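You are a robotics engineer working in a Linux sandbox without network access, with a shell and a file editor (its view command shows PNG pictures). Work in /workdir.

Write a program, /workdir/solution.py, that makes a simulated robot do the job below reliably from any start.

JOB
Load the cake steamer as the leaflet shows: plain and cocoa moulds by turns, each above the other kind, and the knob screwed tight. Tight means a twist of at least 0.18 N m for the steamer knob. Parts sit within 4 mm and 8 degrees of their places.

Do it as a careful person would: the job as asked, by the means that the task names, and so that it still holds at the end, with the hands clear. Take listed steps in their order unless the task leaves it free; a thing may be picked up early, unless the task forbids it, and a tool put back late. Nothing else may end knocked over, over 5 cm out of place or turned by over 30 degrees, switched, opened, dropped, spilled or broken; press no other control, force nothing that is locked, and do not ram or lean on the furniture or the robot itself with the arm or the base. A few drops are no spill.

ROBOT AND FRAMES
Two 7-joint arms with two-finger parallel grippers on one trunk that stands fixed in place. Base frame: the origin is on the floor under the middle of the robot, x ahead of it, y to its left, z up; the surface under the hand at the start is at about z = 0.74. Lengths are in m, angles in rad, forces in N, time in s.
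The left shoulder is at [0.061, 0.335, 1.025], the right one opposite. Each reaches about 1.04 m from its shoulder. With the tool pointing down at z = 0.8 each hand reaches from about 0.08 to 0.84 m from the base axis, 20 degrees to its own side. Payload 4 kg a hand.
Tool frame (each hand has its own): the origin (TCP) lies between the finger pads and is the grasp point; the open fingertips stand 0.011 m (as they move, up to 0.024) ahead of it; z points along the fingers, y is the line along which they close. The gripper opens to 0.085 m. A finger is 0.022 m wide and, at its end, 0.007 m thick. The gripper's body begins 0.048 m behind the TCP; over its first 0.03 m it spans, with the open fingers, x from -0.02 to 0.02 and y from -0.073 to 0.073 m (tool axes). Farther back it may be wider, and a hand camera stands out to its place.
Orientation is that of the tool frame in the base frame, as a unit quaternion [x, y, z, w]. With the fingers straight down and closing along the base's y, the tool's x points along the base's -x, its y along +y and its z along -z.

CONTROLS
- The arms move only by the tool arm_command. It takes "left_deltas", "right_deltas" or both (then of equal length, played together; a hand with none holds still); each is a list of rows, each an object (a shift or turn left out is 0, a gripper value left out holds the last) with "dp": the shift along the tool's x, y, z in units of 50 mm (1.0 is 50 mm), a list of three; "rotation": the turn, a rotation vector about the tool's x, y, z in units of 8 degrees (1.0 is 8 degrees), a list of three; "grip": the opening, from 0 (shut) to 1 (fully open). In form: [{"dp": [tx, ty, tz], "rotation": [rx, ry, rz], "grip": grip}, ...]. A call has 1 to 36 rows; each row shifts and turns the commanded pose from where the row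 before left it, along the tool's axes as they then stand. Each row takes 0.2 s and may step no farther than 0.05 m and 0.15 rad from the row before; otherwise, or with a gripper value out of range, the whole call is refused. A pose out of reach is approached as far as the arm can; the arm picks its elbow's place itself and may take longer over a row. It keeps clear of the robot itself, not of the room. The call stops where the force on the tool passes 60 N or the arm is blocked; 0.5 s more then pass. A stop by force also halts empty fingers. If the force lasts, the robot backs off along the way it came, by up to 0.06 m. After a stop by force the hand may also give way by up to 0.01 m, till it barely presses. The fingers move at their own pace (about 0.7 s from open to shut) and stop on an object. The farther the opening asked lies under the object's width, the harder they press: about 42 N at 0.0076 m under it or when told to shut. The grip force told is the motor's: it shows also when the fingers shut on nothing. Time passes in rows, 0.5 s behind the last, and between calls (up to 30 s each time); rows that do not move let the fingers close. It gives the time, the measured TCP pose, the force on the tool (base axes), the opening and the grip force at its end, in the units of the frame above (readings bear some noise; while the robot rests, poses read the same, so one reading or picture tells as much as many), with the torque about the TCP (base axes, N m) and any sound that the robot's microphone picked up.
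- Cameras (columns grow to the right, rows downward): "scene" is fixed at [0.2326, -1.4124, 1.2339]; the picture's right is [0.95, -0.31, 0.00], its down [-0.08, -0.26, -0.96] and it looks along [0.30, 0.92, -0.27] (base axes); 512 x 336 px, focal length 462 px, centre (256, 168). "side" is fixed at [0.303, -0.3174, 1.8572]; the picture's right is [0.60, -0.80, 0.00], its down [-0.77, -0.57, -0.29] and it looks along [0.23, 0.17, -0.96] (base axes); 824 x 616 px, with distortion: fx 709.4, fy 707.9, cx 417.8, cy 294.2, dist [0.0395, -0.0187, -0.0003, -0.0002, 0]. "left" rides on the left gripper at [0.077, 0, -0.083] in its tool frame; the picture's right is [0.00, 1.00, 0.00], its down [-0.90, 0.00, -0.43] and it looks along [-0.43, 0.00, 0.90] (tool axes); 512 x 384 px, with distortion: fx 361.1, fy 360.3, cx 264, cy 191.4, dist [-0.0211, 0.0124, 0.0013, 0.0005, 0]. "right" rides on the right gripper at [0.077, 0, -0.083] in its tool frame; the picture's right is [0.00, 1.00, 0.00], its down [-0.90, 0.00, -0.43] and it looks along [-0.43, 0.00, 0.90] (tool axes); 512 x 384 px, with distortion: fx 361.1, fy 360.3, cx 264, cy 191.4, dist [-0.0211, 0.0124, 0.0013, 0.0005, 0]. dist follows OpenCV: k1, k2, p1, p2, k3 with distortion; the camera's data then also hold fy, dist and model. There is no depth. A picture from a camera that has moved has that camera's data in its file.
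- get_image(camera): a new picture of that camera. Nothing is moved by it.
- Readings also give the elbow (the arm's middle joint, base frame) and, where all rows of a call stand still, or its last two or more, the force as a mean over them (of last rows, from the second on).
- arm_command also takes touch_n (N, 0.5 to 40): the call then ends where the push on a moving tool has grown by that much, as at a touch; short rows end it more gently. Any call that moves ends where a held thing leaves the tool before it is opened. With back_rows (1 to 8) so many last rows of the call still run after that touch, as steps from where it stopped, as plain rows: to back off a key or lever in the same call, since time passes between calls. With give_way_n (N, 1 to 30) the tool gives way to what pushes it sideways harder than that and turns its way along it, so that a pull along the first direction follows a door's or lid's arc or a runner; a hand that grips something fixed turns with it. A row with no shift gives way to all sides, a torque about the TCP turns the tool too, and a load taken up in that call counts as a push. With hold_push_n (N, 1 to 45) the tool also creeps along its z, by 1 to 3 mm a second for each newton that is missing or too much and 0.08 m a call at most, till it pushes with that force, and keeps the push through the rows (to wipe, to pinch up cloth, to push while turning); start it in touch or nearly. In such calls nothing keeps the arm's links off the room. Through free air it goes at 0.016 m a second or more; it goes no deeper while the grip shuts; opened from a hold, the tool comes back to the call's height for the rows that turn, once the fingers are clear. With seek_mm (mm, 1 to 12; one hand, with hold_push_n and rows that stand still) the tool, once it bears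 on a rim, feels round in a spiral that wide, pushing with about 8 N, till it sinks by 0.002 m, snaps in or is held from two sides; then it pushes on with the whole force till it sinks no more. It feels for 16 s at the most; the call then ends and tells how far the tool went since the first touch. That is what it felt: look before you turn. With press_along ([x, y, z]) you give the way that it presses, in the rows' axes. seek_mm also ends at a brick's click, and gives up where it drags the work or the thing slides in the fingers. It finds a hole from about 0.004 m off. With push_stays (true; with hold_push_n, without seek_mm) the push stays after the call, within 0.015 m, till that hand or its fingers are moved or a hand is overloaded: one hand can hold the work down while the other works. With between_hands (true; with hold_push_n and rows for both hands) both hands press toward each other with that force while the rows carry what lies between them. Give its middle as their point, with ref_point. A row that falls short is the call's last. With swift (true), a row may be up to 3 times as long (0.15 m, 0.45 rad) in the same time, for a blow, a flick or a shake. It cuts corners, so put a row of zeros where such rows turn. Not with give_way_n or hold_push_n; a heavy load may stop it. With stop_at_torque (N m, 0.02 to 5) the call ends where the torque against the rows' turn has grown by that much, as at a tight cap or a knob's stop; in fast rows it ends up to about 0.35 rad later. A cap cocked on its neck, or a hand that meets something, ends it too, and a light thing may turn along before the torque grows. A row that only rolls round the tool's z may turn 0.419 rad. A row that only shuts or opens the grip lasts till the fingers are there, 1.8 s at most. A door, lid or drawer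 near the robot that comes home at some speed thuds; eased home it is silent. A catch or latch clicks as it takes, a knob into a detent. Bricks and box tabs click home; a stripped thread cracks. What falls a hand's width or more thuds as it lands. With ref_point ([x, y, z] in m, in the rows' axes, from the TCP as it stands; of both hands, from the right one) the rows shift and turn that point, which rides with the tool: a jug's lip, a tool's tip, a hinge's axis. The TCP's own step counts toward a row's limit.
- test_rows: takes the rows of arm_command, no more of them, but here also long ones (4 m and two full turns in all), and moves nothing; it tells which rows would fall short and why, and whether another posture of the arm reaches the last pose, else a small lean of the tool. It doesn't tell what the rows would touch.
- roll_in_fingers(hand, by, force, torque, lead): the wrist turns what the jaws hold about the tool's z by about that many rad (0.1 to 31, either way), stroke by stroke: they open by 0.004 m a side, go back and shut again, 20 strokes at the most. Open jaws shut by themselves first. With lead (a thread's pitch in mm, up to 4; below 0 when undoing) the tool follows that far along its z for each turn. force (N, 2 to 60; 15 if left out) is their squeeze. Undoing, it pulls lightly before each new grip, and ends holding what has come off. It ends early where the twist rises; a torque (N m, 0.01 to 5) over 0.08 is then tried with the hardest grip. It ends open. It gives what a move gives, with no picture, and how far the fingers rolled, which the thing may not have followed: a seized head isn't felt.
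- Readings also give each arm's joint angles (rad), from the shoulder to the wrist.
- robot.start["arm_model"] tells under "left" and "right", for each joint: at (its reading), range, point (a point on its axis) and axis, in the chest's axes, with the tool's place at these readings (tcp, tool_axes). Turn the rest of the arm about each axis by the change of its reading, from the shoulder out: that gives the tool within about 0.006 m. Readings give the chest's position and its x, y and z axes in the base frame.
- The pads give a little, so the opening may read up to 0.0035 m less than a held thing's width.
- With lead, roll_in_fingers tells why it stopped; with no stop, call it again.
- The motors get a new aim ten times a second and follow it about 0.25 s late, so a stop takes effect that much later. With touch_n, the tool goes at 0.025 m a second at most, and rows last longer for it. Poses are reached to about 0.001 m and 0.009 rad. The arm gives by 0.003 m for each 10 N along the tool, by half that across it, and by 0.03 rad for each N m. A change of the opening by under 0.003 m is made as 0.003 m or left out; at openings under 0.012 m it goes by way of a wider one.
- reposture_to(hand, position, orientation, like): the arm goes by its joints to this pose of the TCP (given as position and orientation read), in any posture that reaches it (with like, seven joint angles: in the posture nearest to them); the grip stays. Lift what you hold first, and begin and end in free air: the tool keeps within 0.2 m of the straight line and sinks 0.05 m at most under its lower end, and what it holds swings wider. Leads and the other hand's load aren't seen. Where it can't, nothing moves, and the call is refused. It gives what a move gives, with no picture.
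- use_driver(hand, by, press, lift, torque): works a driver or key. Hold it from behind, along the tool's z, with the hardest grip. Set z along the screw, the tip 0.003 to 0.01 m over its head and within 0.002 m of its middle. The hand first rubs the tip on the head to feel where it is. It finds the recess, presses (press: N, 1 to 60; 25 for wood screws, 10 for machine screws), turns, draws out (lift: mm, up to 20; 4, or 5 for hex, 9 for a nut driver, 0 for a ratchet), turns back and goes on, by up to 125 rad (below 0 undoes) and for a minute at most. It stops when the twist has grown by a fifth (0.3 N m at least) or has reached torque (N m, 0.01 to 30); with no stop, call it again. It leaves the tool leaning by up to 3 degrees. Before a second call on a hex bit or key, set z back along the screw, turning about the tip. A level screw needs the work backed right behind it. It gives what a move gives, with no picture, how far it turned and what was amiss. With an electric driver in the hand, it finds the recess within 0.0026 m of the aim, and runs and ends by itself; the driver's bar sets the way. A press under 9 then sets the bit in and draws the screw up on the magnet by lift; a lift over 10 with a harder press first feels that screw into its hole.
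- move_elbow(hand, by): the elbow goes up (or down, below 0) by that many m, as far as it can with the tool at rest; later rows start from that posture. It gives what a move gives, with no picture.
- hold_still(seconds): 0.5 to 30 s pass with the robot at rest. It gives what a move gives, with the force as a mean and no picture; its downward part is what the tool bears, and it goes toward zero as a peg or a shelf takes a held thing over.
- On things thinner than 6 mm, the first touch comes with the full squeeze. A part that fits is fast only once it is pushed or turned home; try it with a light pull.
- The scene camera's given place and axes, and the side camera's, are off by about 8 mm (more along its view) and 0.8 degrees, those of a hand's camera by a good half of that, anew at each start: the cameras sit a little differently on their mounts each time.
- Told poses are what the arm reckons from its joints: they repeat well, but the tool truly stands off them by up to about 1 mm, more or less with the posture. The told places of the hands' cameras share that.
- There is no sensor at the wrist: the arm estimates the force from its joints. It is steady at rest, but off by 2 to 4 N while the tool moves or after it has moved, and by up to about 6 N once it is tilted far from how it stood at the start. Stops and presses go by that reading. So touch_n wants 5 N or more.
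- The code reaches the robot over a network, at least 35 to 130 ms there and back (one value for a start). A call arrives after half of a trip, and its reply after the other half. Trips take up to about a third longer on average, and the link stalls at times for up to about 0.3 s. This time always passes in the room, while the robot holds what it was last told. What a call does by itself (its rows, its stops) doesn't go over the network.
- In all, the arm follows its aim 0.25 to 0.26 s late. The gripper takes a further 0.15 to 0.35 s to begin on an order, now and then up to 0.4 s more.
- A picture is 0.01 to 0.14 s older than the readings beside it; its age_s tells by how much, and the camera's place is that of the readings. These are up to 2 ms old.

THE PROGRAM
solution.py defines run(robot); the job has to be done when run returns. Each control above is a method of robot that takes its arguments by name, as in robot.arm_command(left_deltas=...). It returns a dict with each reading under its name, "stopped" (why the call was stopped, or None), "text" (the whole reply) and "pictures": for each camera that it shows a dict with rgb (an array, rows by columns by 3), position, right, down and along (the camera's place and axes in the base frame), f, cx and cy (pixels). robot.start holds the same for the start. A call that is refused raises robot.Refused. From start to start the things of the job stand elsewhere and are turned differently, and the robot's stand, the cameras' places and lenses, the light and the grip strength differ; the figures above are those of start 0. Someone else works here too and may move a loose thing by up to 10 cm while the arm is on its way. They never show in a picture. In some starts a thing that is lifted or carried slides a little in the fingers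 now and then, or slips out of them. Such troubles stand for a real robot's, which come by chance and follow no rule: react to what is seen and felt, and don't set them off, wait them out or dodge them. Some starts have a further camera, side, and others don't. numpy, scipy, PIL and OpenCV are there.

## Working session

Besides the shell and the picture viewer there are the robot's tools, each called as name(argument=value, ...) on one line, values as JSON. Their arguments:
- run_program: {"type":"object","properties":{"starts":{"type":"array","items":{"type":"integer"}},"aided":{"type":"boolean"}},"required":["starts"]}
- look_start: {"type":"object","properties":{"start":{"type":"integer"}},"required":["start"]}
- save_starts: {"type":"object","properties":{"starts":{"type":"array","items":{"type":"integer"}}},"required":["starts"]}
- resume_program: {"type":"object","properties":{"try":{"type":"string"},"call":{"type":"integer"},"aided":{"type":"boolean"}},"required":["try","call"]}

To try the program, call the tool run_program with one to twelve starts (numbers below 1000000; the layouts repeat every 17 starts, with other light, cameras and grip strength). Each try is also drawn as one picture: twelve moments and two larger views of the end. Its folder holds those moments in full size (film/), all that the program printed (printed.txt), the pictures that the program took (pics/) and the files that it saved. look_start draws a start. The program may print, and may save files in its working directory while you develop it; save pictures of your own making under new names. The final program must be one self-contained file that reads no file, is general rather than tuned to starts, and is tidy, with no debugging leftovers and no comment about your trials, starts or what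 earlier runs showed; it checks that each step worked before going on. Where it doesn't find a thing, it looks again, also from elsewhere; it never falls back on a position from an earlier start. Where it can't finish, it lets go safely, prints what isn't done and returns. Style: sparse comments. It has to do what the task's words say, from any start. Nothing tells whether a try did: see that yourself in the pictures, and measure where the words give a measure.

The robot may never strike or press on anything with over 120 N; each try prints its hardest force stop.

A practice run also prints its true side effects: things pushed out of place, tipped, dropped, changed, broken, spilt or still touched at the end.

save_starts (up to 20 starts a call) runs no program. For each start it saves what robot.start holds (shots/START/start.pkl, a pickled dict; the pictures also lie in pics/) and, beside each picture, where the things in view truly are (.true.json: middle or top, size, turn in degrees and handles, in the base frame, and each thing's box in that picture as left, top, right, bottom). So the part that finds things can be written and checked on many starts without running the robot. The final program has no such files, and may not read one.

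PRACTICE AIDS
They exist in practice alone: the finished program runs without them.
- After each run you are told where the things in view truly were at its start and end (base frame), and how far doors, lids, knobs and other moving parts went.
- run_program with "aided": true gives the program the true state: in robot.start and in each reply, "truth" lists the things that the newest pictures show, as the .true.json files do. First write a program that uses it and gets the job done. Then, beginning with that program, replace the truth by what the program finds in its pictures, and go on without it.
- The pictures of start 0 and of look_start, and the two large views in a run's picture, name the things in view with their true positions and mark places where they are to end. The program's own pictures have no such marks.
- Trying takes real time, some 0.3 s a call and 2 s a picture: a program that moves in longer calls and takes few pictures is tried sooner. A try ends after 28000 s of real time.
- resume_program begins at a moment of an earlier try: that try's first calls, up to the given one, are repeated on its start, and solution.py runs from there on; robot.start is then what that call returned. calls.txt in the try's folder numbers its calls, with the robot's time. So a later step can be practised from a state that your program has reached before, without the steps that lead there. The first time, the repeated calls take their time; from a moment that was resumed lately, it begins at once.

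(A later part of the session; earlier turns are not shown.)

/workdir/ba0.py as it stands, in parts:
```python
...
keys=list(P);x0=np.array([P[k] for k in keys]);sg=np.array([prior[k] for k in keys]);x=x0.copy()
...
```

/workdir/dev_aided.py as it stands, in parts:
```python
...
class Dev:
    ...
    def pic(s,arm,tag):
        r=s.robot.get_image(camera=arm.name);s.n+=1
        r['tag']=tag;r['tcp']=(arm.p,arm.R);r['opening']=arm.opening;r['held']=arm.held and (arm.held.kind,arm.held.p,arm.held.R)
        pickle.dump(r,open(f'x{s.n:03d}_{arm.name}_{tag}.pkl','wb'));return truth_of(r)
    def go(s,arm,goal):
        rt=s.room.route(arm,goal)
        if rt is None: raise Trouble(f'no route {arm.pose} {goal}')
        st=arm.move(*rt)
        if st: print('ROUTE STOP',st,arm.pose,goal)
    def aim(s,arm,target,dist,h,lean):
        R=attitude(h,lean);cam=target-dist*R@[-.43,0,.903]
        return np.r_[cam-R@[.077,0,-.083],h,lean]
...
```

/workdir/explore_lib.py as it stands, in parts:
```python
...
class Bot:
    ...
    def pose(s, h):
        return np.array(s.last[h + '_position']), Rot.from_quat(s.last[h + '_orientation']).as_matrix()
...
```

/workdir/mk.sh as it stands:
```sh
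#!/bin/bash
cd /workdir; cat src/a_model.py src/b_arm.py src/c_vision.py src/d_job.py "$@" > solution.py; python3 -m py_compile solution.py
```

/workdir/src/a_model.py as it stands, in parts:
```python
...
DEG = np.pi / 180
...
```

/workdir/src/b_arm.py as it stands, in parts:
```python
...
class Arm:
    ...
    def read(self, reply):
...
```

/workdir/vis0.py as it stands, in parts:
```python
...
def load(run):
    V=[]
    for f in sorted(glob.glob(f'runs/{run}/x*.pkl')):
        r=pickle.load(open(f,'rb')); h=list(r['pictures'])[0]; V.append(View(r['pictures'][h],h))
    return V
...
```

```bash
cd /workdir && cat dev_aided.py dev_plan.py dev_t.py vis0.py ba0.py explore_lib.py; python3 -c "
import pickle
s=pickle.load(open('shots/0/start.pkl','rb'))
import json
print(s.keys())
print(json.dumps(s['arm_model'],default=str))
"
```

```text
import pickle
NAMES={'plain batter mould':'plain','cocoa batter mould':'cocoa','spacer tube':'spacer','steamer tier':'tier','drip cover':'cover','grip sleeve':'sleeve','steamer knob':'knob','steamer stand':'stand'}
def truth_of(r):
    out=[]
    for t in r['truth']:
        if t['name'] in NAMES:
            k=NAMES[t['name']];o=Thing(k,t['centre'],turn(UP*t['yaw']*DEG));o.p[2]=t['foot_top_z'][0];o.info=t;out.append(o)
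    return out
class Dev:
    def __init__(s,robot):
        s.robot=robot;s.arms=[Arm(robot,'left'),Arm(robot,'right')];s.room=Room();s.n=0
    def pic(s,arm,tag):
        r=s.robot.get_image(camera=arm.name);s.n+=1
        r['tag']=tag;r['tcp']=(arm.p,arm.R);r['opening']=arm.opening;r['held']=arm.held and (arm.held.kind,arm.held.p,arm.held.R)
        pickle.dump(r,open(f'x{s.n:03d}_{arm.name}_{tag}.pkl','wb'));return truth_of(r)
    def go(s,arm,goal):
        rt=s.room.route(arm,goal)
        if rt is None: raise Trouble(f'no route {arm.pose} {goal}')
        st=arm.move(*rt)
        if st: print('ROUTE STOP',st,arm.pose,goal)
    def aim(s,arm,target,dist,h,lean):
        R=attitude(h,lean);cam=target-dist*R@[-.43,0,.903]
        return np.r_[cam-R@[.077,0,-.083],h,lean]
    def park(s,arm):
        s.go(arm,s.aim(arm,s.room.stand.p+[0,0,.10],.42,arm.side*120*DEG,-78*DEG))
    def info(s,T,kind,p):
        c=[t for t in T if t.kind==kind]
        if not c: return None
        return min(c,key=lambda t:np.linalg.norm(t.p-p))
    def put(s,seat):
        room=s.room;st=room.stand;mould=seat.kind in('plain','cocoa')
        rise=.046 if mould else st.p[2]+ROD_TOP+.008-seat.p[2]
        for tries in range(3):
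            P=[p for a in s.arms for t in room.loose if t.kind==seat.kind for p in room.plans(a,t,seat,rise)]
            if seat.kind=='knob': P=[p for p in P if p.pick[4]==0] or P
            p=min(P,key=lambda p:p.cost);arm=p.arm;other=[a for a in s.arms if a is not arm][0];w=seat.shape.width
            print(f'== {seat.kind} {arm.name} cost {p.cost:.2f} lean {p.pick[4]/DEG:.0f} h {p.pick[3]/DEG:.0f}->{p.place[3]/DEG:.0f} t={arm.reply["t"]}')
            s.park(other);arm.grip(min(w+.03,.085))
            up=room.hover(p.thing);s.go(arm,raised(p.pick,up));t=s.info(s.pic(arm,'hover_'+seat.kind),seat.kind,p.thing.p)
            if t is None or np.linalg.norm(t.p-p.thing.p)<.002: break
            print('MOVED',p.thing.p,t.p);p.thing.p=t.p;p.thing.R=t.R
        arm.grip(w+.012)
        left=arm.feel(p.pick,speed=.025);arm.grip(w-(.005 if mould else .008));arm.take(p.thing);room.loose.remove(p.thing)
        print('  left %.1f width %.4f F %.0f'%(left*1e3,arm.opening,arm.reply[arm.name+'_gripper_force']))
        stp=arm.move(raised(p.pick,up),speed=.08)
        t=s.info(s.pic(arm,'lift_'+seat.kind),seat.kind,arm.load().p)
        if t: print('  lift',stp,np.round((t.p-arm.load().p)*1e3,1),'tilt',t.info['tilt'],arm.force,arm.opening)
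        goal=p.place.copy();s.go(arm,raised(goal,rise))
        T=s.pic(arm,'over_'+seat.kind)+s.pic(other,'watch_'+seat.kind);t=s.info(T,seat.kind,arm.load().p)
        if t: print('  over',np.round((t.p-arm.load().p)*1e3,1),'tilt',t.info['tilt'],'yaw',t.info['yaw'],'to seat',np.round((t.p-seat.p)*1e3,1))
        if seat.kind=='knob': return arm
        left=arm.feel(raised(goal,.0005),speed=.025)
        print('  seat left %.1f'%(left*1e3),arm.force,arm.reply['stopped'])
        arm.grip(w+.006);arm.held=None;room.stack.append(seat);arm.move(raised(goal,rise),speed=.1)
        T=s.pic(arm,'after_'+seat.kind);t=s.info(T,seat.kind,seat.p);u=s.info(T,'stand',st.p)
        if t: print('  after',np.round((t.p-seat.p)*1e3,1),'tilt',t.info['tilt'],'stand',u and (np.round((u.p-st.p)*1e3,1),u.info['yaw']))
        if u: st.p[:2]=u.p[:2];st.R=turn(UP*wrap(u.yaw,np.pi/2))
def run(robot):
    s=Dev(robot);room=s.room;T=truth_of(robot.start)
    room.stand=st=[t for t in T if t.kind=='stand'][0];room.loose=[t for t in T if t.kind!='stand'];room.fence()
    st.R=turn(UP*wrap(st.yaw,np.pi/2))
    for lv,z in enumerate((.014,.066)):
        for k in (0,3,1,2): s.put(Thing(('plain','cocoa')[(k+lv)%2],st.p+st.R@HOLES[k]+UP*z))
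        for k,z in ((('spacer',.046),('tier',.080)),(('spacer',.098),('cover',.132),('sleeve',.158),('knob',.178)))[lv]:
            s.put(Thing(k,st.p+UP*z,st.R))
import pickle,json,glob,time,sys
from solution import *
NAMES={'plain batter mould':'plain','cocoa batter mould':'cocoa','spacer tube':'spacer','steamer tier':'tier','drip cover':'cover','grip sleeve':'sleeve','steamer knob':'knob','steamer stand':'stand'}
def truth_things(s):
    seen={}
    for f in glob.glob(f'shots/{s}/pics/*.true.json'):
        for t in json.load(open(f))['things']:
            if t['name'] in NAMES: seen[(t['name'],tuple(t['centre']))]=Thing(NAMES[t['name']],[*t['centre'][:2],t['foot_top_z'][0]],turn(UP*t['yaw']*DEG))
    return list(seen.values())
class Rb: pass
if __name__=='__main__':
  for s in map(int,sys.argv[1:]):
    rb=Rb();rb.start=pickle.load(open(f'shots/{s}/start.pkl','rb'))
    arms=[Arm(rb,'left'),Arm(rb,'right')];room=Room();T=truth_things(s)
    room.stand=st=[t for t in T if t.kind=='stand'][0];room.loose=[t for t in T if t.kind!='stand'];room.fence()
    R=turn(UP*wrap(st.yaw,np.pi/2));steps=[]
    for lv,z in enumerate((.014,.066)):
        for k in (0,3,1,2): steps.append(Thing(('plain','cocoa')[(k+lv)%2],st.p+R@HOLES[k]+UP*z))
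        steps+= [Thing('spacer',st.p+UP*.046),Thing('tier',st.p+UP*.080,R)] if lv==0 else [Thing('spacer',st.p+UP*.098),Thing('cover',st.p+UP*.132),Thing('sleeve',st.p+UP*.158),Thing('knob',st.p+UP*.178)]
    print('== start',s,st.p,round(wrap(st.yaw,np.pi/2)/DEG))
    for seat in steps:
        t0=time.time();rise=.046 if seat.kind in('plain','cocoa') else st.p[2]+ROD_TOP+.012-seat.p[2]
        P=[p for a in arms for t in room.loose if t.kind==seat.kind for p in room.plans(a,t,seat,rise)]
        if not P: print(seat.kind,'NONE');continue
        p=min(P,key=lambda p:p.cost);w=seat.shape.width
        g1=[int(1e3*room.clearance(placed_at(q,p.pick[None]),p.thing)[0]) for q in hand_points(round(w+.012,3))];g2=[int(1e3*room.clearance(placed_at(q,p.place[None]))[0]) for q in hand_points(round(w+.006,3))]
        print(f'{seat.kind:7s}{p.arm.name:6s} cost {p.cost:.2f} lean {p.pick[4]/DEG:4.0f} h {p.pick[3]/DEG:5.0f}->{p.place[3]/DEG:5.0f} gap {g1} {g2} reach {p.arm.margins(p.pick)[0]*1e3:4.0f} {p.arm.margins(raised(p.place,rise))[0]*1e3:4.0f} t {time.time()-t0:.1f}')
        room.loose.remove(p.thing);room.stack.append(seat);p.arm.pose=p.place

def run(robot):
    a=Arm(robot,'right');print(a.pose,robot.start['right_joint angles'],robot.start['right_elbow'],'arm_model' in robot.start)
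    goal=np.array([.565,-.535,.84,-70*DEG,0])
    for q in between(a.pose,goal,.05,.4):
        st=a.move(q);print(st,np.round(a.pose,3),a.reply['right_joint angles'],a.reply['right_elbow'])
        if st: print(a.reply['text'][-400:]);break
import numpy as np, cv2, pickle, glob, json
from scipy.spatial.transform import Rotation as Rot
from scipy.optimize import least_squares
class View:
    def __init__(s, pic, hand):
        s.hand=hand; s.rgb=pic['rgb']; s.img=cv2.GaussianBlur(pic['rgb'].astype(np.float32),(0,0),0.6)
        s.p0=np.array(pic['position'],float)
        A=np.array([pic['right'],pic['down'],pic['along']],float).T
        U,_,Vt=np.linalg.svd(A); s.R0=U@Vt
        s.f=np.array([pic['f'],pic.get('fy',pic['f'])]); s.c=np.array([pic['cx'],pic['cy']]); s.k=np.array(pic.get('dist',np.zeros(5)))
    def proj(s,P,cal=np.zeros(7)):
        R=s.R0@Rot.from_rotvec(cal[3:6]).as_matrix(); p=s.p0+s.R0@cal[:3]
        q=(P-p)@R; x=q[...,0]/q[...,2]; y=q[...,1]/q[...,2]; r2=x*x+y*y; k1,k2,p1,p2,k3=s.k
        g=1+r2*(k1+r2*(k2+r2*k3))
        return np.stack([x*g+2*p1*x*y+p2*(r2+2*x*x), y*g+p1*(r2+2*y*y)+2*p2*x*y],-1)*s.f*(1+cal[6])+s.c-0.5
    def sample(s,uv):
        return cv2.remap(s.img,uv[...,0].astype(np.float32),uv[...,1].astype(np.float32),cv2.INTER_CUBIC,borderMode=cv2.BORDER_REPLICATE)
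    def edges(s,uv,n,reach):
        t=np.arange(-reach-1,reach+1.01,0.5)
        tang=np.stack([-n[:,1],n[:,0]],1)
        pr=sum(s.sample(uv[:,None]+t[None,:,None]*n[:,None]+o*tang[:,None]) for o in(-1,0,1))/3
        g=np.linalg.norm(pr[:,2:]-pr[:,:-2],axis=2); t=t[1:-1]
        pk=np.zeros_like(g); pk[:,1:-1]=(g[:,1:-1]>=g[:,2:])&(g[:,1:-1]>g[:,:-2])
        i=np.argmax(pk*g*np.exp(-0.5*(t/reach)**2),1); i=np.clip(i,1,len(t)-2); a=np.arange(len(i))
        g0,g1,g2=g[a,i-1],g[a,i],g[a,i+1]
        d=t[i]+0.5*np.clip(0.5*(g0-g2)/(g0-2*g1+g2-1e-6),-1,1)
        ok=(pk[a,i]>0)&(g1>8)&(uv[:,0]>4)&(uv[:,0]<507)&(uv[:,1]>4)&(uv[:,1]<379)&~((uv[:,1]>235)&((uv[:,0]<135)|(uv[:,0]>380)))
        return d,ok
def load(run):
    V=[]
    for f in sorted(glob.glob(f'runs/{run}/x*.pkl')):
        r=pickle.load(open(f,'rb')); h=list(r['pictures'])[0]; V.append(View(r['pictures'][h],h))
    return V
def circ(c,r,a): return np.stack([c[0]+r*np.cos(a),c[1]+r*np.sin(a),c[2]+0*a],-1)
from vis0 import *
V=load('003_start0')
P=dict(sx=.646,sy=-.144,syaw=np.radians(4),sz=.770,R=.085,hr=.023,ho=.051,th=.003,tx=.717,ty=.155,tyaw=0.,tz=.747,cx=.71,cy=-.498,cz=.745,chr=.010,chz=.770,cbr=.006,
  px=.659,py=-.353,pz=.778,pr=.009,pb=.006,qx=.61,qy=.08,kx=.777,ky=-.345,kz=.762,kr=.016,gx=.796,gy=-.01,gz=.764,gr=.012,gb=.006,thr=.010,thz=.762,shz=.784)
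for h in 'lr':
    for i in range(7):P[f'{h}{i}']=0.
prior={k:.002 for k in P}; prior.update(syaw=.02,tyaw=.02,sz=.005,shz=.005)
for k in 'sx sy tx ty cx cy px py qx qy kx ky gx gy pz kz gz chz thz R'.split(): prior[k]=.0004
for h in 'lr':
    for i in range(7):prior[f'{h}{i}']=[.004,.004,.004,.01,.01,.01,.002][i]
for j in range(len(V)):
    for i in range(6):P[f'v{j}_{i}']=0.;prior[f'v{j}_{i}']=.0004 if i<3 else .001
keys=list(P);x0=np.array([P[k] for k in keys]);sg=np.array([prior[k] for k in keys]);x=x0.copy()
def cal(p,j):
    h=V[j].hand[0];return np.array([p[f'{h}{i}']+(p[f'v{j}_{i}'] if i<6 else 0) for i in range(7)])
def circles(p,j):
    C=[]
    def plate(x,y,z,yaw):
        C.append(([x,y,z],p['R'],'far'));C.append(([x,y,z-p['th']],p['R'],'near'))
        for k in range(4):
            a=yaw+np.pi/4+k*np.pi/2;c=[x+p['ho']*np.cos(a),y+p['ho']*np.sin(a),z];C.append((c,p['hr'],'all'))
    if j in(0,1,2,4,5):plate(p['sx'],p['sy'],p['sz'],p['syaw'])
    if j in(4,5):C.append(([p['sx'],p['sy'],p['shz']],p['thr'],'near'))
    if j in(13,14,15):plate(p['tx'],p['ty'],p['tz'],p['tyaw']);C.append(([p['tx'],p['ty'],p['thz']],p['thr'],'all'))
    if j in(7,8,9,10,11,12):C.append(([p['cx'],p['cy'],p['cz']],p['R'],'far'))
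    if j in(10,11,12):C.append(([p['cx'],p['cy'],p['chz']],p['chr'],'all'));C.append(([p['cx'],p['cy'],p['chz']],p['cbr'],'all'))
    if j in(0,7,8,12):C.append(([p['px'],p['py'],p['pz']],p['pr'],'all'));C.append(([p['px'],p['py'],p['pz']],p['pb'],'all'))
    if j in(13,17):C.append(([p['qx'],p['qy'],p['pz']],p['pr'],'all'));C.append(([p['qx'],p['qy'],p['pz']],p['pb'],'all'))
    if j in(0,1,7,8,9,12):C.append(([p['kx'],p['ky'],p['kz']],p['kr'],'far'))
    if j in(0,1,2,3,15,16):C.append(([p['gx'],p['gy'],p['gz']],p['gr'],'all'));C.append(([p['gx'],p['gy'],p['gz']],p['gb'],'all'))
    return C
def pts(p,j,da=0):
    out=[]
    for c,r,m in circles(p,j):
        n=int(20+r*900)
        az=np.arctan2(P['sy']*0+c[1]-V[j].p0[1],c[0]-V[j].p0[0])
        a={'all':np.linspace(0,2*np.pi,n,endpoint=False),'far':az+np.linspace(-1.7,1.7,n),'near':az+np.pi+np.linspace(-1.1,1.1,n//2)}[m]
        out.append(circ(c,r,a+da))
    return V[j].proj(np.vstack(out),cal(p,j))
Nf={}
import functools
_c=circles
def pts(p,j,da=0):
    out=[]
    for (c,r,m),(c0,r0,_) in zip(circles(p,j),circles(P,j)):
        n=int(20+r0*900);az=np.arctan2(c0[1]-V[j].p0[1],c0[0]-V[j].p0[0])
        a={'all':np.linspace(0,2*np.pi,n,endpoint=False),'far':az+np.linspace(-1.7,1.7,n),'near':az+np.pi+np.linspace(-1.1,1.1,n//2)}[m]
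        out.append(circ(c,r,a+da))
    return V[j].proj(np.vstack(out),cal(p,j))
J=[j for j in range(len(V)) if j!=6]
for reach in (16,16,12,10,8,6,4,3,2,2,2):
    p=dict(zip(keys,x));obs={}
    for j in J:
        uv=pts(p,j);t=pts(p,j,.01)-uv;n=np.stack([t[:,1],-t[:,0]],1);n/=np.linalg.norm(n,axis=1)[:,None]
        d,ok=V[j].edges(uv,n,reach);obs[j]=(uv+d[:,None]*n,n,ok)
    def res(x):
        p=dict(zip(keys,x));return np.concatenate([((pts(p,j)-obs[j][0])*obs[j][1]).sum(1)[obs[j][2]] for j in J])
    r=res(x);Jm=np.stack([(res(x+1e-3*sg*e)-r)/1e-3 for e in np.eye(len(x))],1);dx=np.zeros(len(x))
    for it in range(10):
        w=1/(1+((r+Jm@dx)/(reach*.2))**2)/max(1,reach*.2)**2
        dx=-np.linalg.solve(Jm.T@(Jm*w[:,None])+np.eye(len(x)),Jm.T@(w*r)+(x-x0)/sg)
    x=x+dx*sg;print(reach,len(r),np.median(abs(res(x))))
p=dict(zip(keys,x));print({k:round(float(v),4) for k,v in p.items() if k[0]!='v'})
for j in J:print(j,np.round([p[f'v{j}_{i}']*1000 for i in range(6)],2))
pickle.dump(p,open('ba0.pkl','wb'))
from mont import mont
ims=[]
for j in (0,1,5,8,11,14):
    im=cv2.resize(V[j].rgb[...,::-1],None,fx=2,fy=2)
    for u in pts(p,j):
        if abs(u).max()<2000:cv2.circle(im,(int(u[0]*2+1),int(u[1]*2+1)),1,(0,255,0),-1)
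    ims.append(im)
mont(ims,'v/a.jpg',3,0.62)
import numpy as np, cv2, pickle
from scipy.spatial.transform import Rotation as Rot

DOWN = np.array([[-1., 0, 0], [0, 1, 0], [0, 0, -1]])
def rz(a): return Rot.from_rotvec([0, 0, a]).as_matrix()
def ry(a): return Rot.from_rotvec([0, a, 0]).as_matrix()
def rx(a): return Rot.from_rotvec([a, 0, 0]).as_matrix()

class Bot:
    def __init__(s, robot):
        s.r = robot; s.last = robot.start; s.n = 0
    def pose(s, h):
        return np.array(s.last[h + '_position']), Rot.from_quat(s.last[h + '_orientation']).as_matrix()
    def rows(s, p0, R0, p1, R1, step=0.045, rstep=0.14, grip=None):
        rv = Rot.from_matrix(R0.T @ R1).as_rotvec()
        n = max(1, int(np.ceil(max(np.linalg.norm(p1 - p0) / step, np.linalg.norm(rv) / rstep))))
        out = []
        for i in range(n):
            Ri = R0 @ Rot.from_rotvec(rv * i / n).as_matrix()
            row = {'dp': list(map(float, Ri.T @ (p1 - p0) / n / 0.05)), 'rotation': list(map(float, rv / n / np.radians(8)))}
            if grip is not None: row['grip'] = float(grip)
            out.append(row)
        return out
    def cmd(s, h, rows, **kw):
        for i in range(0, len(rows), 36):
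            s.last = s.r.arm_command(**{h + '_deltas': rows[i:i + 36]}, **kw)
            if s.last['stopped']: print('STOP', s.last['stopped']); break
        return s.last
    def go(s, h, p, R=None, step=0.045, grip=None, **kw):
        p0, R0 = s.pose(h)
        if R is None: R = R0
        s.cmd(h, s.rows(p0, R0, np.array(p, float), R, step, grip=grip), **kw)
        p1, R1 = s.pose(h)
        print('go', h, np.round(p, 4), 'err mm', np.round((p1 - p) * 1000, 1), 'rot', round(Rot.from_matrix(R.T @ R1).magnitude(), 4), 'F', s.last[h + '_contact_force'], 'w', s.last[h + '_grip_width'], s.last[h + '_gripper_force'], 't', s.last['t'])
        return s.last
    def grip(s, h, w):
        s.cmd(h, [{'grip': float(w / 0.085)}])
        print('grip', w, s.last[h + '_grip_width'], s.last[h + '_gripper_force'], s.last[h + '_contact_force'], s.last['t'])
    def look(s, h, target, dist, pitch, yaw=0.):
        R = rz(yaw) @ ry(-pitch) @ DOWN
        cam = np.array(target) - dist * (R @ np.array([-0.43, 0, 0.903]))
        s.go(h, cam - R @ np.array([0.077, 0, -0.083]), R)
        return s.pic(h)
    def pic(s, c):
        r = s.r.get_image(camera=c)
        s.n += 1
        pickle.dump(r, open(f'x{s.n:03d}_{c}.pkl', 'wb'))
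        return r
dict_keys(['stopped', 'text', 't', 'left_position', 'left_orientation', 'left_contact_force', 'left_torque', 'left_grip_width', 'left_gripper_force', 'left_joint angles', 'left_elbow', 'right_position', 'right_orientation', 'right_contact_force', 'right_torque', 'right_grip_width', 'right_gripper_force', 'right_joint angles', 'right_elbow', 'chest position', 'chest axes', 'pictures', 'arm_model'])
{"left": {"at": [0.16895, 0.318, -0.46635, 1.28317, 0.14259, 1.57045, 2.52549], "range": [[-3.05433, 3.05433], [-2.19911, 2.19911], [-3.05433, 3.05433], [0.03491, 2.53073], [-3.05433, 3.05433], [-2.04204, 2.04204], [-3.05433, 3.05433]], "point": [[0.06, 0.33, -0.1284], [0.0609, 0.3353, 0.0], [0.1268, 0.3305, 0.1998], [0.188, 0.3143, 0.4006], [0.3547, 0.1889, 0.4018], [0.4411, 0.1277, 0.4019], [0.4414, 0.1276, 0.2345]], "axis": [[0.0, 0.0, -1.0], [0.1682, 0.9858, 0.0], [0.3082, -0.0526, 0.9499], [0.5712, 0.8087, -0.1406], [0.8169, -0.5767, 0.0015], [0.5767, 0.8169, 0.0015], [0.0024, 0.0002, -1.0]], "slides": [false, false, false, false, false, false, false], "tcp": [0.4417, 0.1276, 0.0924], "tool_axes": [[-1.0, -0.0014, -0.0024], [-0.0014, 1.0, 0.0002], [0.0024, 0.0002, -1.0]]}, "right": {"at": [-0.26075, 0.4934, -0.82327, 1.45962, 0.3639, 1.34757, 2.56075], "range": [[-3.05433, 3.05433], [-2.19911, 2.19911], [-3.05433, 3.05433], [0.03491, 2.53073], [-3.05433, 3.05433], [-2.04204, 2.04204], [-3.05433, 3.05433]], "point": [[0.06, -0.33, -0.1284], [0.0586, -0.3352, 0.0], [0.1533, -0.367, 0.1853], [0.2467, -0.3875, 0.3728], [0.4134, -0.2702, 0.3287], [0.4995, -0.2132, 0.3051], [0.4992, -0.2131, 0.1377]], "axis": [[0.0, 0.0, 1.0], [0.2578, 0.9662, 0.0], [-0.4576, 0.1221, -0.8807], [-0.4488, 0.8234, 0.3474], [-0.8136, -0.5373, 0.2223], [-0.551, 0.8345, 0.0004], [0.0011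, 0.0002, 1.0]], "slides": [false, false, false, false, false, false, false], "tcp": [0.4991, -0.2131, -0.0044], "tool_axes": [[-1.0, -0.0027, 0.0011], [-0.0027, 1.0, -0.0002], [-0.0011, -0.0002, -1.0]]}}
```

```bash
cd /workdir && ls runs runs/007_start0 | head -120; cat runs/007_start0/printed.txt | tail -40; cat shots/0/pics/000_right.true.json | head -c 3000
```

```text
runs:
002_start0
003_start0
004_start0
005_start0
006_start0
007_start0
008_start0

runs/007_start0:
calls.txt
film
film.png
pics
printed.txt
solution.py
x001_left_hover_plain.pkl
x002_left_lift_plain.pkl
x003_left_over_plain.pkl
x004_right_watch_plain.pkl
x005_left_after_plain.pkl
x006_right_hover_cocoa.pkl
x007_right_lift_cocoa.pkl
x008_right_over_cocoa.pkl
x009_left_watch_cocoa.pkl
x010_right_after_cocoa.pkl
x011_left_hover_cocoa.pkl
x012_left_lift_cocoa.pkl
x013_left_over_cocoa.pkl
x014_right_watch_cocoa.pkl
x015_left_after_cocoa.pkl
x016_right_hover_plain.pkl
x017_right_lift_plain.pkl
x018_right_over_plain.pkl
x019_left_watch_plain.pkl
x020_right_after_plain.pkl
x021_left_hover_spacer.pkl
x022_left_lift_spacer.pkl
x023_left_over_spacer.pkl
x024_right_watch_spacer.pkl
x025_left_after_spacer.pkl
x026_left_hover_tier.pkl
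x027_left_lift_tier.pkl
x028_left_over_tier.pkl
x029_right_watch_tier.pkl
x030_left_after_tier.pkl
x031_right_hover_cocoa.pkl
x032_right_lift_cocoa.pkl
x033_right_over_cocoa.pkl
x034_left_watch_cocoa.pkl
x035_right_after_cocoa.pkl
x036_right_hover_plain.pkl
x037_right_lift_plain.pkl
x038_right_over_plain.pkl
x039_left_watch_plain.pkl
x040_right_after_plain.pkl
x041_left_hover_plain.pkl
x042_left_lift_plain.pkl
x043_left_over_plain.pkl
x044_right_watch_plain.pkl
x045_left_after_plain.pkl
x046_right_hover_cocoa.pkl
x047_right_lift_cocoa.pkl
x048_right_over_cocoa.pkl
x049_left_watch_cocoa.pkl
x050_right_after_cocoa.pkl
x051_right_hover_spacer.pkl
x052_right_lift_spacer.pkl
x053_right_over_spacer.pkl
x054_left_watch_spacer.pkl
x055_right_after_spacer.pkl
x056_right_hover_cover.pkl
x057_right_lift_cover.pkl
x058_right_over_cover.pkl
x059_left_watch_cover.pkl
x060_right_after_cover.pkl
x061_left_hover_sleeve.pkl
x062_left_lift_sleeve.pkl
x063_left_over_sleeve.pkl
x064_right_watch_sleeve.pkl
x065_left_after_sleeve.pkl
x066_right_hover_knob.pkl
x067_right_lift_knob.pkl
x068_right_over_knob.pkl
x069_left_watch_knob.pkl
== plain left cost 0.11 lean -16 h 120->140 t=192.1
ROUTE STOP fell short [ 0.5609     -0.3447      0.895      -2.25143795 -0.16281753] [ 0.51187682 -0.37530816  1.00293201 -2.0943951  -1.36135682]
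  left 0.4 width 0.0539 F 20
  lift None [ 0.  -0.3 -0.6] tilt 0 [-0.4  1.1  0.1] 0.0539
  over [-0.5  0.2 -0.8] tilt 0 yaw 9.0 to seat [-0.5 -0.3 45. ]
  seat left 0.7 [ 0.3 -0.4  1.3] None
  after [ 0.5 -1.3 -2. ] tilt 3 stand (array([0., 0., 0.]), 4.0)
== cocoa right cost 0.06 lean -16 h -130->-130 t=236.5
  left 1.0 width 0.0539 F 20
  lift None [-0.3  0.5  0.1] tilt 0 [-0.7  1.  -2.1] 0.0539
  over [-0.2  0.8 -0.1] tilt 0 yaw -82.0 to seat [-0.7 -0.5 45. ]
  seat left 1.0 [-0.3  0.1  1.6] None
  after [ 0.3 -1.5  0. ] tilt 1 stand (array([0., 0., 0.]), 4.0)
== spacer right cost 1.07 lean -34 h -130->-130 t=278.4
ROUTE STOP fell short [ 0.6325     -0.2671      0.8768     -2.26697814 -0.42837138] [ 0.65471482 -0.35810688  0.84048205 -2.26892803 -0.59341195]
  left 19.6 width 0.0095 F 0
  lift fell short [-2.   5.  -1.1] tilt 0 [ 1.9 -0.1  1.3] 0.0095
  over [ -14.5  -10.8 -142. ] tilt 0 yaw 84.0 to seat [  0.   0. -52.]
  seat left 50.2 [ 0.1 -1.6 -2.9] stopped in row 6 (right hand): the force on the tool changed by as much as was asked; the commanded pose now lies on the row's line, as far along as the tool got
  after [  0.   1. -52.] tilt 0 stand (array([0., 0., 0.]), 4.0)
== cover right cost 0.52 lean -20 h -130->-130 t=312.7
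ROUTE STOP fell short [ 0.6572     -0.2319      0.9447     -2.27175524 -0.53067457] [ 0.7080598  -0.50031224  0.83668537 -2.26892803 -0.34906585]
  left 68.3 width 0.0129 F 0
  lift fell short [0. 0. 0.] tilt 0 [-0.2 -0.4 -1.4] 0.0129
  over [   2.8 -345.1 -166.9] tilt 0 yaw 79.0 to seat [  64. -355. -128.]
  seat left 1.3 [-0.1 -0.6  2. ] None
  after [  64. -355. -128.] tilt 0 stand (array([0., 0., 0.]), 4.0)
== sleeve left cost 0.27 lean -30 h 120->120 t=313.6
ROUTE STOP fell short [ 0.5783     -0.2596      0.9891     -2.18163782 -0.85814476] [ 0.51187682 -0.37530816  1.00293201 -2.0943951  -1.36135682]
  left 1.0 width 0.0203 F 18
  lift None [0.9 0.4 0.3] tilt 0 [0.3 1.  1.5] 0.0203
  over [ 0.1  0.6 -0.5] tilt 0 yaw 81.0 to seat [ 0.  0. 39.]
  seat left 0.7 [-0.6  4.6  0.6] None
  after [  0.   0. -60.] tilt 1 stand (array([0., 0., 0.]), 4.0)
== knob right cost 0.68 lean 0 h -120->-120 t=355.1
ROUTE STOP fell short [ 0.5789     -0.2596      0.9882     -2.18116103 -0.84854848] [ 0.777      -0.345       0.83058139 -2.0943951   0.        ]
  left 120.7 width 0.0234 F 0
  lift fell short [0. 0. 0.] tilt 0 [0.4 0.4 0.5] 0.0234
ROUTE STOP fell short [ 0.6465     -0.1428      0.9694     -2.28211674 -0.10994664] [ 0.646      -0.143       0.96958139 -2.0943951   0.        ]
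  over [  49.6 -268.5 -143.6] tilt 0 yaw -90.0 to seat [ 131. -202. -174.]
{"time_s": 0.0, "things": [{"name": "steamer stand", "centre": [0.646, -0.144, 0.834], "size": [0.17, 0.17, 0.189], "yaw": 4.0, "tilt": 0, "foot_top_z": [0.74, 0.929], "box": [248, 160, 407, 368]}, {"name": "steamer tier", "centre": [0.717, 0.155, 0.753], "size": [0.17, 0.17, 0.018], "yaw": -90.0, "tilt": 0, "foot_top_z": [0.744, 0.762], "box": [489, 232, 529, 326]}, {"name": "drip cover", "centre": [0.71, -0.498, 0.757], "size": [0.17, 0.17, 0.026], "yaw": 79.0, "tilt": 0, "foot_top_z": [0.744, 0.77], "box": [0, 211, 89, 321]}, {"name": "spacer tube", "centre": [0.61, 0.08, 0.761], "size": [0.018, 0.018, 0.034], "yaw": 85.0, "tilt": 0, "foot_top_z": [0.744, 0.778], "box": [518, 191, 529, 210]}, {"name": "spacer tube", "centre": [0.659, -0.353, 0.761], "size": [0.018, 0.018, 0.034], "yaw": 180.0, "tilt": 0, "foot_top_z": [0.744, 0.778], "box": [125, 230, 151, 260]}, {"name": "grip sleeve", "centre": [0.796, -0.01, 0.754], "size": [0.024, 0.024, 0.02], "yaw": 80.0, "tilt": 0, "foot_top_z": [0.744, 0.764], "box": [407, 320, 419, 341]}, {"name": "plain batter mould", "centre": [0.542, 0.116, 0.76], "size": [0.054, 0.054, 0.033], "yaw": -164.0, "tilt": 0, "foot_top_z": [0.744, 0.777]}, {"name": "cocoa batter mould", "centre": [0.55, 0.011, 0.76], "size": [0.054, 0.054, 0.033], "yaw": 135.0, "tilt": 0, "foot_top_z": [0.744, 0.777], "box": [460, 125, 528, 184]}, {"name": "cocoa batter mould", "centre": [0.65, 0.018, 0.76], "size": [0.054, 0.054, 0.033], "yaw": -90.0, "tilt": 0, "foot_top_z": [0.744, 0.777], "box": [446, 214, 505, 266]}, {"name": "plain batter mould", "centre": [0.539, 0.212, 0.76], "size": [0.054, 0.054, 0.033], "yaw": -11.0, "tilt": 0, "foot_top_z": [0.744, 0.777]}, {"name": "cocoa batter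 mould", "centre": [0.58, -0.349, 0.76], "size": [0.054, 0.054, 0.033], "yaw": 161.0, "tilt": 0, "foot_top_z": [0.744, 0.777], "box": [96, 156, 157, 211]}, {"name": "plain batter mould", "centre": [0.565, -0.535, 0.76], "size": [0.054, 0.054, 0.033], "yaw": -90.0, "tilt": 0, "foot_top_z": [0.744, 0.777]}, {"name": "plain batter mould", "centre": [0.565, -0.445, 0.76], "size": [0.054, 0.054, 0.033], "yaw": -90.0, "tilt": 0, "foot_top_z": [0.744, 0.777], "box": [0, 142, 61, 199]}, {"name": "cocoa batter mould", "centre": [0.413, -0.412, 0.756], "size": [0.054, 0.054, 0.033], "yaw": -82.0, "tilt": 0, "foot_top_z": [0.74, 0.773], "box": [0, -6, 59, 34]}, {"name": "steamer knob", "centre": [0.777, -0.345, 0.753], "size": [0.032, 0.032, 0.018], "yaw": -90.0, "tilt": 0, "foot_top_z": [0.744, 0.762], "box": [146, 304, 173, 332]}, {"name": "brown baking tray", "centre": [0.665, -0.44, 0.746], "size": [0.29, 0.3, 0.012], "yaw": -90.0, "tilt": 0, "foot_top_z": [0.74, 0.752], "box": [0, 113, 203, 339]}]}
```

```bash
cd /workdir && head -30 runs/007_start0/calls.txt | cut -c1-250; head -48 runs/007_start0/printed.txt | cut -c1-220; cat runs/008_start0/printed.txt | cut -c1-250
```

```text
1 5.2 s arm_command
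2 5.9 s arm_command
3 9.5 s arm_command
4 9.5 s get_image
5 10.7 s arm_command
6 13.5 s arm_command
7 14.6 s arm_command
8 16.0 s arm_command
9 16.1 s get_image
10 19.0 s arm_command
11 19.1 s get_image
12 19.2 s get_image
13 21.6 s arm_command
14 22.8 s arm_command
15 23.9 s arm_command
16 24.0 s get_image
17 27.8 s arm_command
18 28.6 s arm_command
19 31.7 s arm_command
20 31.7 s get_image
21 33.1 s arm_command
22 36.1 s arm_command
23 38.2 s arm_command
24 39.6 s arm_command
25 39.6 s get_image
26 45.0 s arm_command
27 45.0 s get_image
28 45.1 s get_image
29 47.5 s arm_command
30 48.7 s arm_command
== plain left cost 0.22 lean -32 h 90->90 t=0.0
  left 0.4 width 0.0536 F 20
  lift None [-0.2  0.4 -0.6] tilt 0 [ 1.5  3.3 -0.1] 0.0536
  over [ 0.  -0.1 -0.3] tilt 0 yaw -164.0 to seat [-0.3 -0.5 45. ]
  seat left 0.8 [0.1 3.3 1.2] None
  after [-0.3  0.5  0. ] tilt 0 stand (array([0., 0., 0.]), 4.0)
== cocoa right cost 0.26 lean -32 h -80->-80 t=5.2
  left 1.1 width 0.0528 F 20
  lift None [1.9 0.4 0. ] tilt 0 [ 1.  -1.6 -0.2] 0.0528
  over [ 1.5 -0.2  0.4] tilt 0 yaw 133.0 to seat [ 0.5  0.3 45. ]
  seat left 1.1 [ 0.4 -1.5 -0.4] None
  after [1.5 0.3 0. ] tilt 0 stand (array([0., 0., 0.]), 4.0)
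== cocoa left cost 0.20 lean -32 h 180->180 t=27.8
  left 1.1 width 0.0539 F 20
  lift None [-0.   0.2 -0.1] tilt 0 [-0.5  0.7 -2.4] 0.0539
  over [1.1 0.5 0. ] tilt 0 yaw -90.0 to seat [ 0.5 -0.3 46. ]
  seat left 1.0 [-0.1  0.3 -0.8] None
  after [-0.5  0.7  0. ] tilt 0 stand (array([0., 0., 0.]), 4.0)
== plain right cost 0.42 lean -32 h -130->-130 t=53.4
  left 0.8 width 0.0536 F 19
  lift None [1.7 0.  0.4] tilt 0 [-0.9 -0.6 -1.3] 0.0536
  over [1.7 1.1 0.5] tilt 0 yaw -91.0 to seat [ 2.3  0.5 45. ]
  seat left 0.6 [ 1.  -0.4 -0.5] None
  after [ 1.3 -0.5  0. ] tilt 0 stand (array([0., 0., 0.]), 4.0)
== spacer left cost 1.58 lean 38 h 0->0 t=76.9
  left 0.3 width 0.0175 F 29
  lift None [ 0.1  0.1 -0.1] tilt 0 [-0.3  1.1 -1.7] 0.0175
  over [ 0.3 -0.2  0.4] tilt 0 yaw 85.0 to seat [  1.   0. 151.]
  seat left 0.8 [-0.4  1.5  1.8] None
  after [0. 1. 0.] tilt 0 stand (array([0., 0., 0.]), 4.0)
== tier left cost 1.28 lean 35 h 0->4 t=127.8
  left 1.2 width 0.0206 F 41
  lift None [-0.4 -0.3  0.2] tilt 0 [ 0.8  2.2 -2. ] 0.0206
  over [-0.6 -0.2 -1.2] tilt 0 yaw -86.0 to seat [  0.   1. 115.]
  seat left 2.1 [ 0.  -0.4 -3.1] None
  after [1. 0. 0.] tilt 0 stand (array([0., 1., 0.]), 4.0)
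== cocoa right cost 0.20 lean 0 h -280->-280 t=128.7
  left 1.2 width 0.0532 F 21
  lift None [0.2 0.5 0.1] tilt 0 [ 1.1 -0.4 -1.2] 0.0532
  over [ 0.5 -0.1  0.4] tilt 0 yaw 160.0 to seat [-0.3  0.5 46. ]
  seat left 0.5 [0.9 0.2 0.3] None
  after [ 0.7  0.5 -4. ] tilt 3 stand (array([0., 0., 0.]), 4.0)
== plain right cost 0.13 lean 0 h -70->-70 t=191.1
ROUTE STOP fell short [ 0.6046     -0.3866      0.8906     -2.47532056  0.00254412] [ 0.565      -0.535       0.83924583 -1.22173048  0.        ]
  left 136.7 width 0.0493 F 0
  lift fell short [0.2 0.1 0. ] tilt 0 [ 1.  -0.9 -0.9] 0.0493
ROUTE STOP fell short [ 0.5702     -0.4132      0.8941     -2.43295901 -0.01194685] [ 0.68549086 -0.17732888  0.89324583 -1.22173048  0.        ]
  over [ -4.7  -2.  -42. ] tilt 0 yaw -90.0 to seat [-120.5 -357.7  -62. ]
[ 6.80700000e-01 -1.02800000e-01  8.93300000e-01 -4.88653976e+00
  2.45950067e-04] [0.103, 1.119, -0.909, 0.738, -2.351, -1.52, 0.733] [0.435, -0.2989, 1.2128] True
None [ 6.690e-01 -1.460e-01  8.890e-01 -4.517e+00  3.000e-03] [-0.021, 1.079, -0.953, 0.906, -2.335, -1.461, 1.087] [0.4279, -0.346, 1.2279]
None [ 6.57e-01 -1.89e-01  8.83e-01 -4.15e+00 -2.00e-03] [-0.145, 1.066, -1.028, 1.038, -2.281, -1.428, 1.436] [0.421, -0.391, 1.2331]
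None [ 6.460e-01 -2.340e-01  8.770e-01 -3.789e+00 -1.000e-03] [-0.267, 1.068, -1.101, 1.141, -2.227, -1.412, 1.796] [0.4111, -0.435, 1.232]
None [ 6.350e-01 -2.760e-01  8.720e-01 -3.421e+00  2.000e-03] [-0.384, 1.08, -1.173, 1.229, -2.171, -1.408, 2.169] [0.3981, -0.4772, 1.228]
None [ 6.230e-01 -3.180e-01  8.660e-01 -3.054e+00  2.000e-03] [-0.499, 1.105, -1.244, 1.3, -2.119, -1.414, 2.552] [0.3829, -0.517, 1.2188]
None [ 6.110e-01 -3.630e-01  8.620e-01 -2.684e+00 -1.000e-03] [-0.609, 1.131, -1.307, 1.354, -2.063, -1.429, 2.948] [0.3638, -0.555, 1.2089]
fell short [ 0.604 -0.388  0.859 -2.467 -0.   ] [-0.649, 1.466, -1.838, 1.379, -1.625, -1.852, 3.065] [0.385, -0.5929, 1.0751]
 -1.838, 1.379, -1.625, -1.852, 3.065]
right_elbow: [0.385, -0.5929, 1.0751]
right hand out of reach, approached as far as the arm can: row 3 (row 3: joint 7 at its end (1 is at the shoulder); short by 0.007 m and 0.052 rad)
right joints allow a turn about the tool's z of: [6.283, 0.0]
chest position: [-0.0001, -0.0001, 1.0248]
chest axes: [[1.0, -0.0001, 0.0], [0.0001, 1.0, 0.0], [0.0, 0.0, 1.0]]
```

View /workdir/start0/pics/000_scene.png

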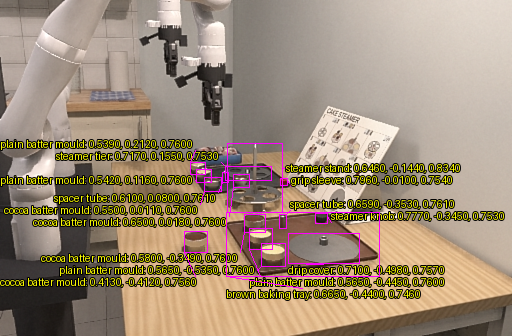

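```bash
cd /workdir && python3 - <<'E'
s=open('dev_aided.py').read()
s=s.replace("s.go(arm,s.aim(arm,s.room.stand.p+[0,0,.10],.42,arm.side*120*DEG,-78*DEG))",
"s.go(arm,np.array([.45,.42*arm.side,.98,np.clip(arm.pose[3]*arm.side,60*DEG,200*DEG)*arm.side,0]))")
s=s.replace("T=s.pic(arm,'over_'+seat.kind)+s.pic(other,'watch_'+seat.kind);","T=s.pic(arm,'over_'+seat.kind);")
s=s.replace("def run(robot):\n    s=Dev(robot)","""class Log:
    def __init__(s,robot): s.r=robot;s.start=robot.start;s.L=[];s.Refused=robot.Refused
    def __getattr__(s,k):
        f=getattr(s.r,k)
        def g(**kw):
            r=f(**kw);s.L.append((k,kw,{a:b for a,b in r.items() if a not in('pictures',)}));pickle.dump(s.L,open('log.pkl','wb'));return r
        return g
def run(robot):
    robot=Log(robot);s=Dev(robot)""")
open('dev_aided.py','w').write(s)
E
./mk.sh dev_aided.py && echo ok
```

```text
ok
```

run_program(starts=[0], aided=true)

```text
start 0: the program ran to its end; ended at 360 s after 210 calls; force stops 0; side effects: st knob is still touched; picture: runs/009_start0/film.png
truly, at the start (base frame, m): steamer stand middle [0.646, -0.144, 0.834], turned 4.0 degrees; steamer tier middle [0.717, 0.155, 0.753], turned -90.0 degrees; drip cover middle [0.71, -0.498, 0.757], turned 79.0 degrees; spacer tube middle [0.61, 0.08, 0.761], turned 85.0 degrees; spacer tube middle [0.659, -0.353, 0.761], turned 180.0 degrees; grip sleeve middle [0.796, -0.01, 0.754], turned 80.0 degrees; plain batter mould middle [0.542, 0.116, 0.76], turned -164.0 degrees; cocoa batter mould middle [0.55, 0.011, 0.76], turned 135.0 degrees; cocoa batter mould middle [0.65, 0.018, 0.76], turned -90.0 degrees; plain batter mould middle [0.539, 0.212, 0.76], turned -11.0 degrees; cocoa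 batter mould middle [0.58, -0.349, 0.76], turned 161.0 degrees; plain batter mould middle [0.565, -0.535, 0.76], turned -90.0 degrees; plain batter mould middle [0.565, -0.445, 0.76], turned -90.0 degrees; cocoa batter mould middle [0.413, -0.412, 0.756], turned -82.0 degrees; steamer knob middle [0.777, -0.345, 0.753], turned -90.0 degrees; brown baking tray middle [0.665, -0.44, 0.746], turned -90.0 degrees
truly, at the end (base frame, m): steamer stand middle [0.645, -0.144, 0.834], turned 4.0 degrees; steamer tier middle [0.645, -0.145, 0.829], turned -86.0 degrees; drip cover middle [0.646, -0.144, 0.885], turned 73.0 degrees; spacer tube middle [0.646, -0.144, 0.803], turned 84.0 degrees; spacer tube middle [0.645, -0.145, 0.855], turned -177.0 degrees; grip sleeve middle [0.645, -0.144, 0.908], turned 76.0 degrees; plain batter mould middle [0.68, -0.105, 0.771], turned -165.0 degrees; cocoa batter mould middle [0.685, -0.179, 0.771], turned 134.0 degrees; cocoa batter mould middle [0.605, -0.11, 0.771], turned -90.0 degrees; plain batter mould middle [0.604, -0.11, 0.822], turned 9.0 degrees; cocoa batter mould middle [0.68, -0.105, 0.822], turned 160.0 degrees; plain batter mould middle [0.684, -0.178, 0.822], turned -89.0 degrees; plain batter mould middle [0.612, -0.184, 0.771], turned -91.0 degrees; cocoa batter mould middle [0.612, -0.184, 0.822], turned -82.0 degrees; steamer knob middle [0.647, -0.143, 0.947], turned -89.0 degrees; checked tea towel middle [0.657, 0.375, 0.762], its own corners [[0.574, 0.446, 0.745], [0.574, 0.314, 0.745], [0.729, 0.306, 0.78], [0.699, 0.446, 0.746]], 21% lying open
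-2. ] tilt 0 yaw -86.0 to seat [ -1.   0. 116.]
  seat left 1.5 [ 1.4 -1.6 -1.5] None
  after [-1.  0.  0.] tilt 0 stand (array([-1.,  0.,  0.]), 4.0)
== cocoa right cost 0.20 lean 0 h -280->-280 t=121.8
  left 0.5 width 0.0532 F 16
  lift None [1.2 0.1 0.2] tilt 0 [ 0.2 -2.  -2.1] 0.0532
  over [ 1.1 -0.   0.2] tilt 0 yaw 160.0 to seat [ 1.7  0.5 47. ]
  seat left 0.6 [ 1.7 -0.6  0.9] None
  after [ 0.7 -0.5 -5. ] tilt 3 stand (array([0., 0., 0.]), 4.0)
== plain right cost 0.13 lean 0 h -70->-70 t=201.6
  left 0.8 width 0.0539 F 21
  lift None [-0.8  0.3 -0.3] tilt 0 [ 0.7 -1.9 -1.2] 0.0539
  over [-0.2  0.1 -0.1] tilt 0 yaw -89.0 to seat [-0.5  0.3 44. ]
  seat left 0.5 [ 1.7 -0.4  0.3] None
  after [-0.5  1.3 -2. ] tilt 3 stand (array([0., 0., 0.]), 4.0)
== plain left cost 0.14 lean -16 h 120->140 t=202.6
  left 0.4 width 0.0539 F 21
  lift None [-0.1 -0.8 -0.4] tilt 0 [ 1.2  1.2 -0.3] 0.0539
  over [-0.2 -0.3 -0.6] tilt 0 yaw 9.0 to seat [-1.5 -0.3 44. ]
  seat left 1.6 [0.4 1.  1.7] None
  after [-1.5 -0.3  0. ] tilt 1 stand (array([0., 0., 0.]), 4.0)
== cocoa right cost 0.09 lean -16 h -130->-130 t=229.5
  left 0.2 width 0.0539 F 20
  lift None [ 2.5 -0.7 -0.1] tilt 0 [ 0.  -0.5 -3.3] 0.0539
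  over [ 2.2 -1.1  0.3] tilt 0 yaw -82.0 to seat [ 1.3 -0.5 46. ]
  seat left 0.4 [0.1 0.5 0.2] None
  after [ 1.3 -0.5  0. ] tilt 0 stand (array([0., 0., 0.]), 4.0)
== spacer right cost 1.07 lean -34 h -130->-130 t=271.3
  left 0.7 width 0.0175 F 27
  lift None [ 0.4  0.2 -0.1] tilt 0 [ 0.1 -0.8 -1.9] 0.0175
  over [ 1.1  0.2 -0. ] tilt 0 yaw -180.0 to seat [  1.  -1. 100.]
  seat left 1.1 [-2.7  0.1  1.8] None
  after [ 1. -1.  0.] tilt 0 stand (array([0., 0., 0.]), 4.0)
== cover right cost 0.52 lean -20 h -130->-130 t=292.4
  left 1.3 width 0.0199 F 37
  lift None [ 1.7 -1.1 -0.7] tilt 0 [-1.   0.8 -4.1] 0.0192
  over [ 1.5 -1.  -0.8] tilt 0 yaw 73.0 to seat [ 1. -1. 63.]
  seat left 0.8 [0.1 1.1 1. ] None
  after [1. 0. 0.] tilt 0 stand (array([0., 0., 0.]), 4.0)
== sleeve left cost 0.27 lean -30 h 140->140 t=293.2
  left 1.1 width 0.0196 F 16
  lift None [ 0.5 -1.   0. ] tilt 0 [ 0.8  2.4 -0.1] 0.0196
  over [ 0.3  0.2 -0.4] tilt 0 yaw 79.0 to seat [ 1.  0. 39.]
  seat left 1.0 [-0.7  1.9 -0.3] None
  after [0. 0. 0.] tilt 0 stand (array([0., 0., 0.]), 4.0)
== knob right cost 0.68 lean 0 h -130->-130 t=317.7
  left 1.3 width 0.0311 F 33
  lift None [ 1.1 -0.9 -0.1] tilt 0 [ 0.8 -1.1 -1.5] 0.0311
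  over [ 1.5 -0.2 -0.4] tilt 0 yaw -89.0 to seat [ 2.  1. 19.]
```

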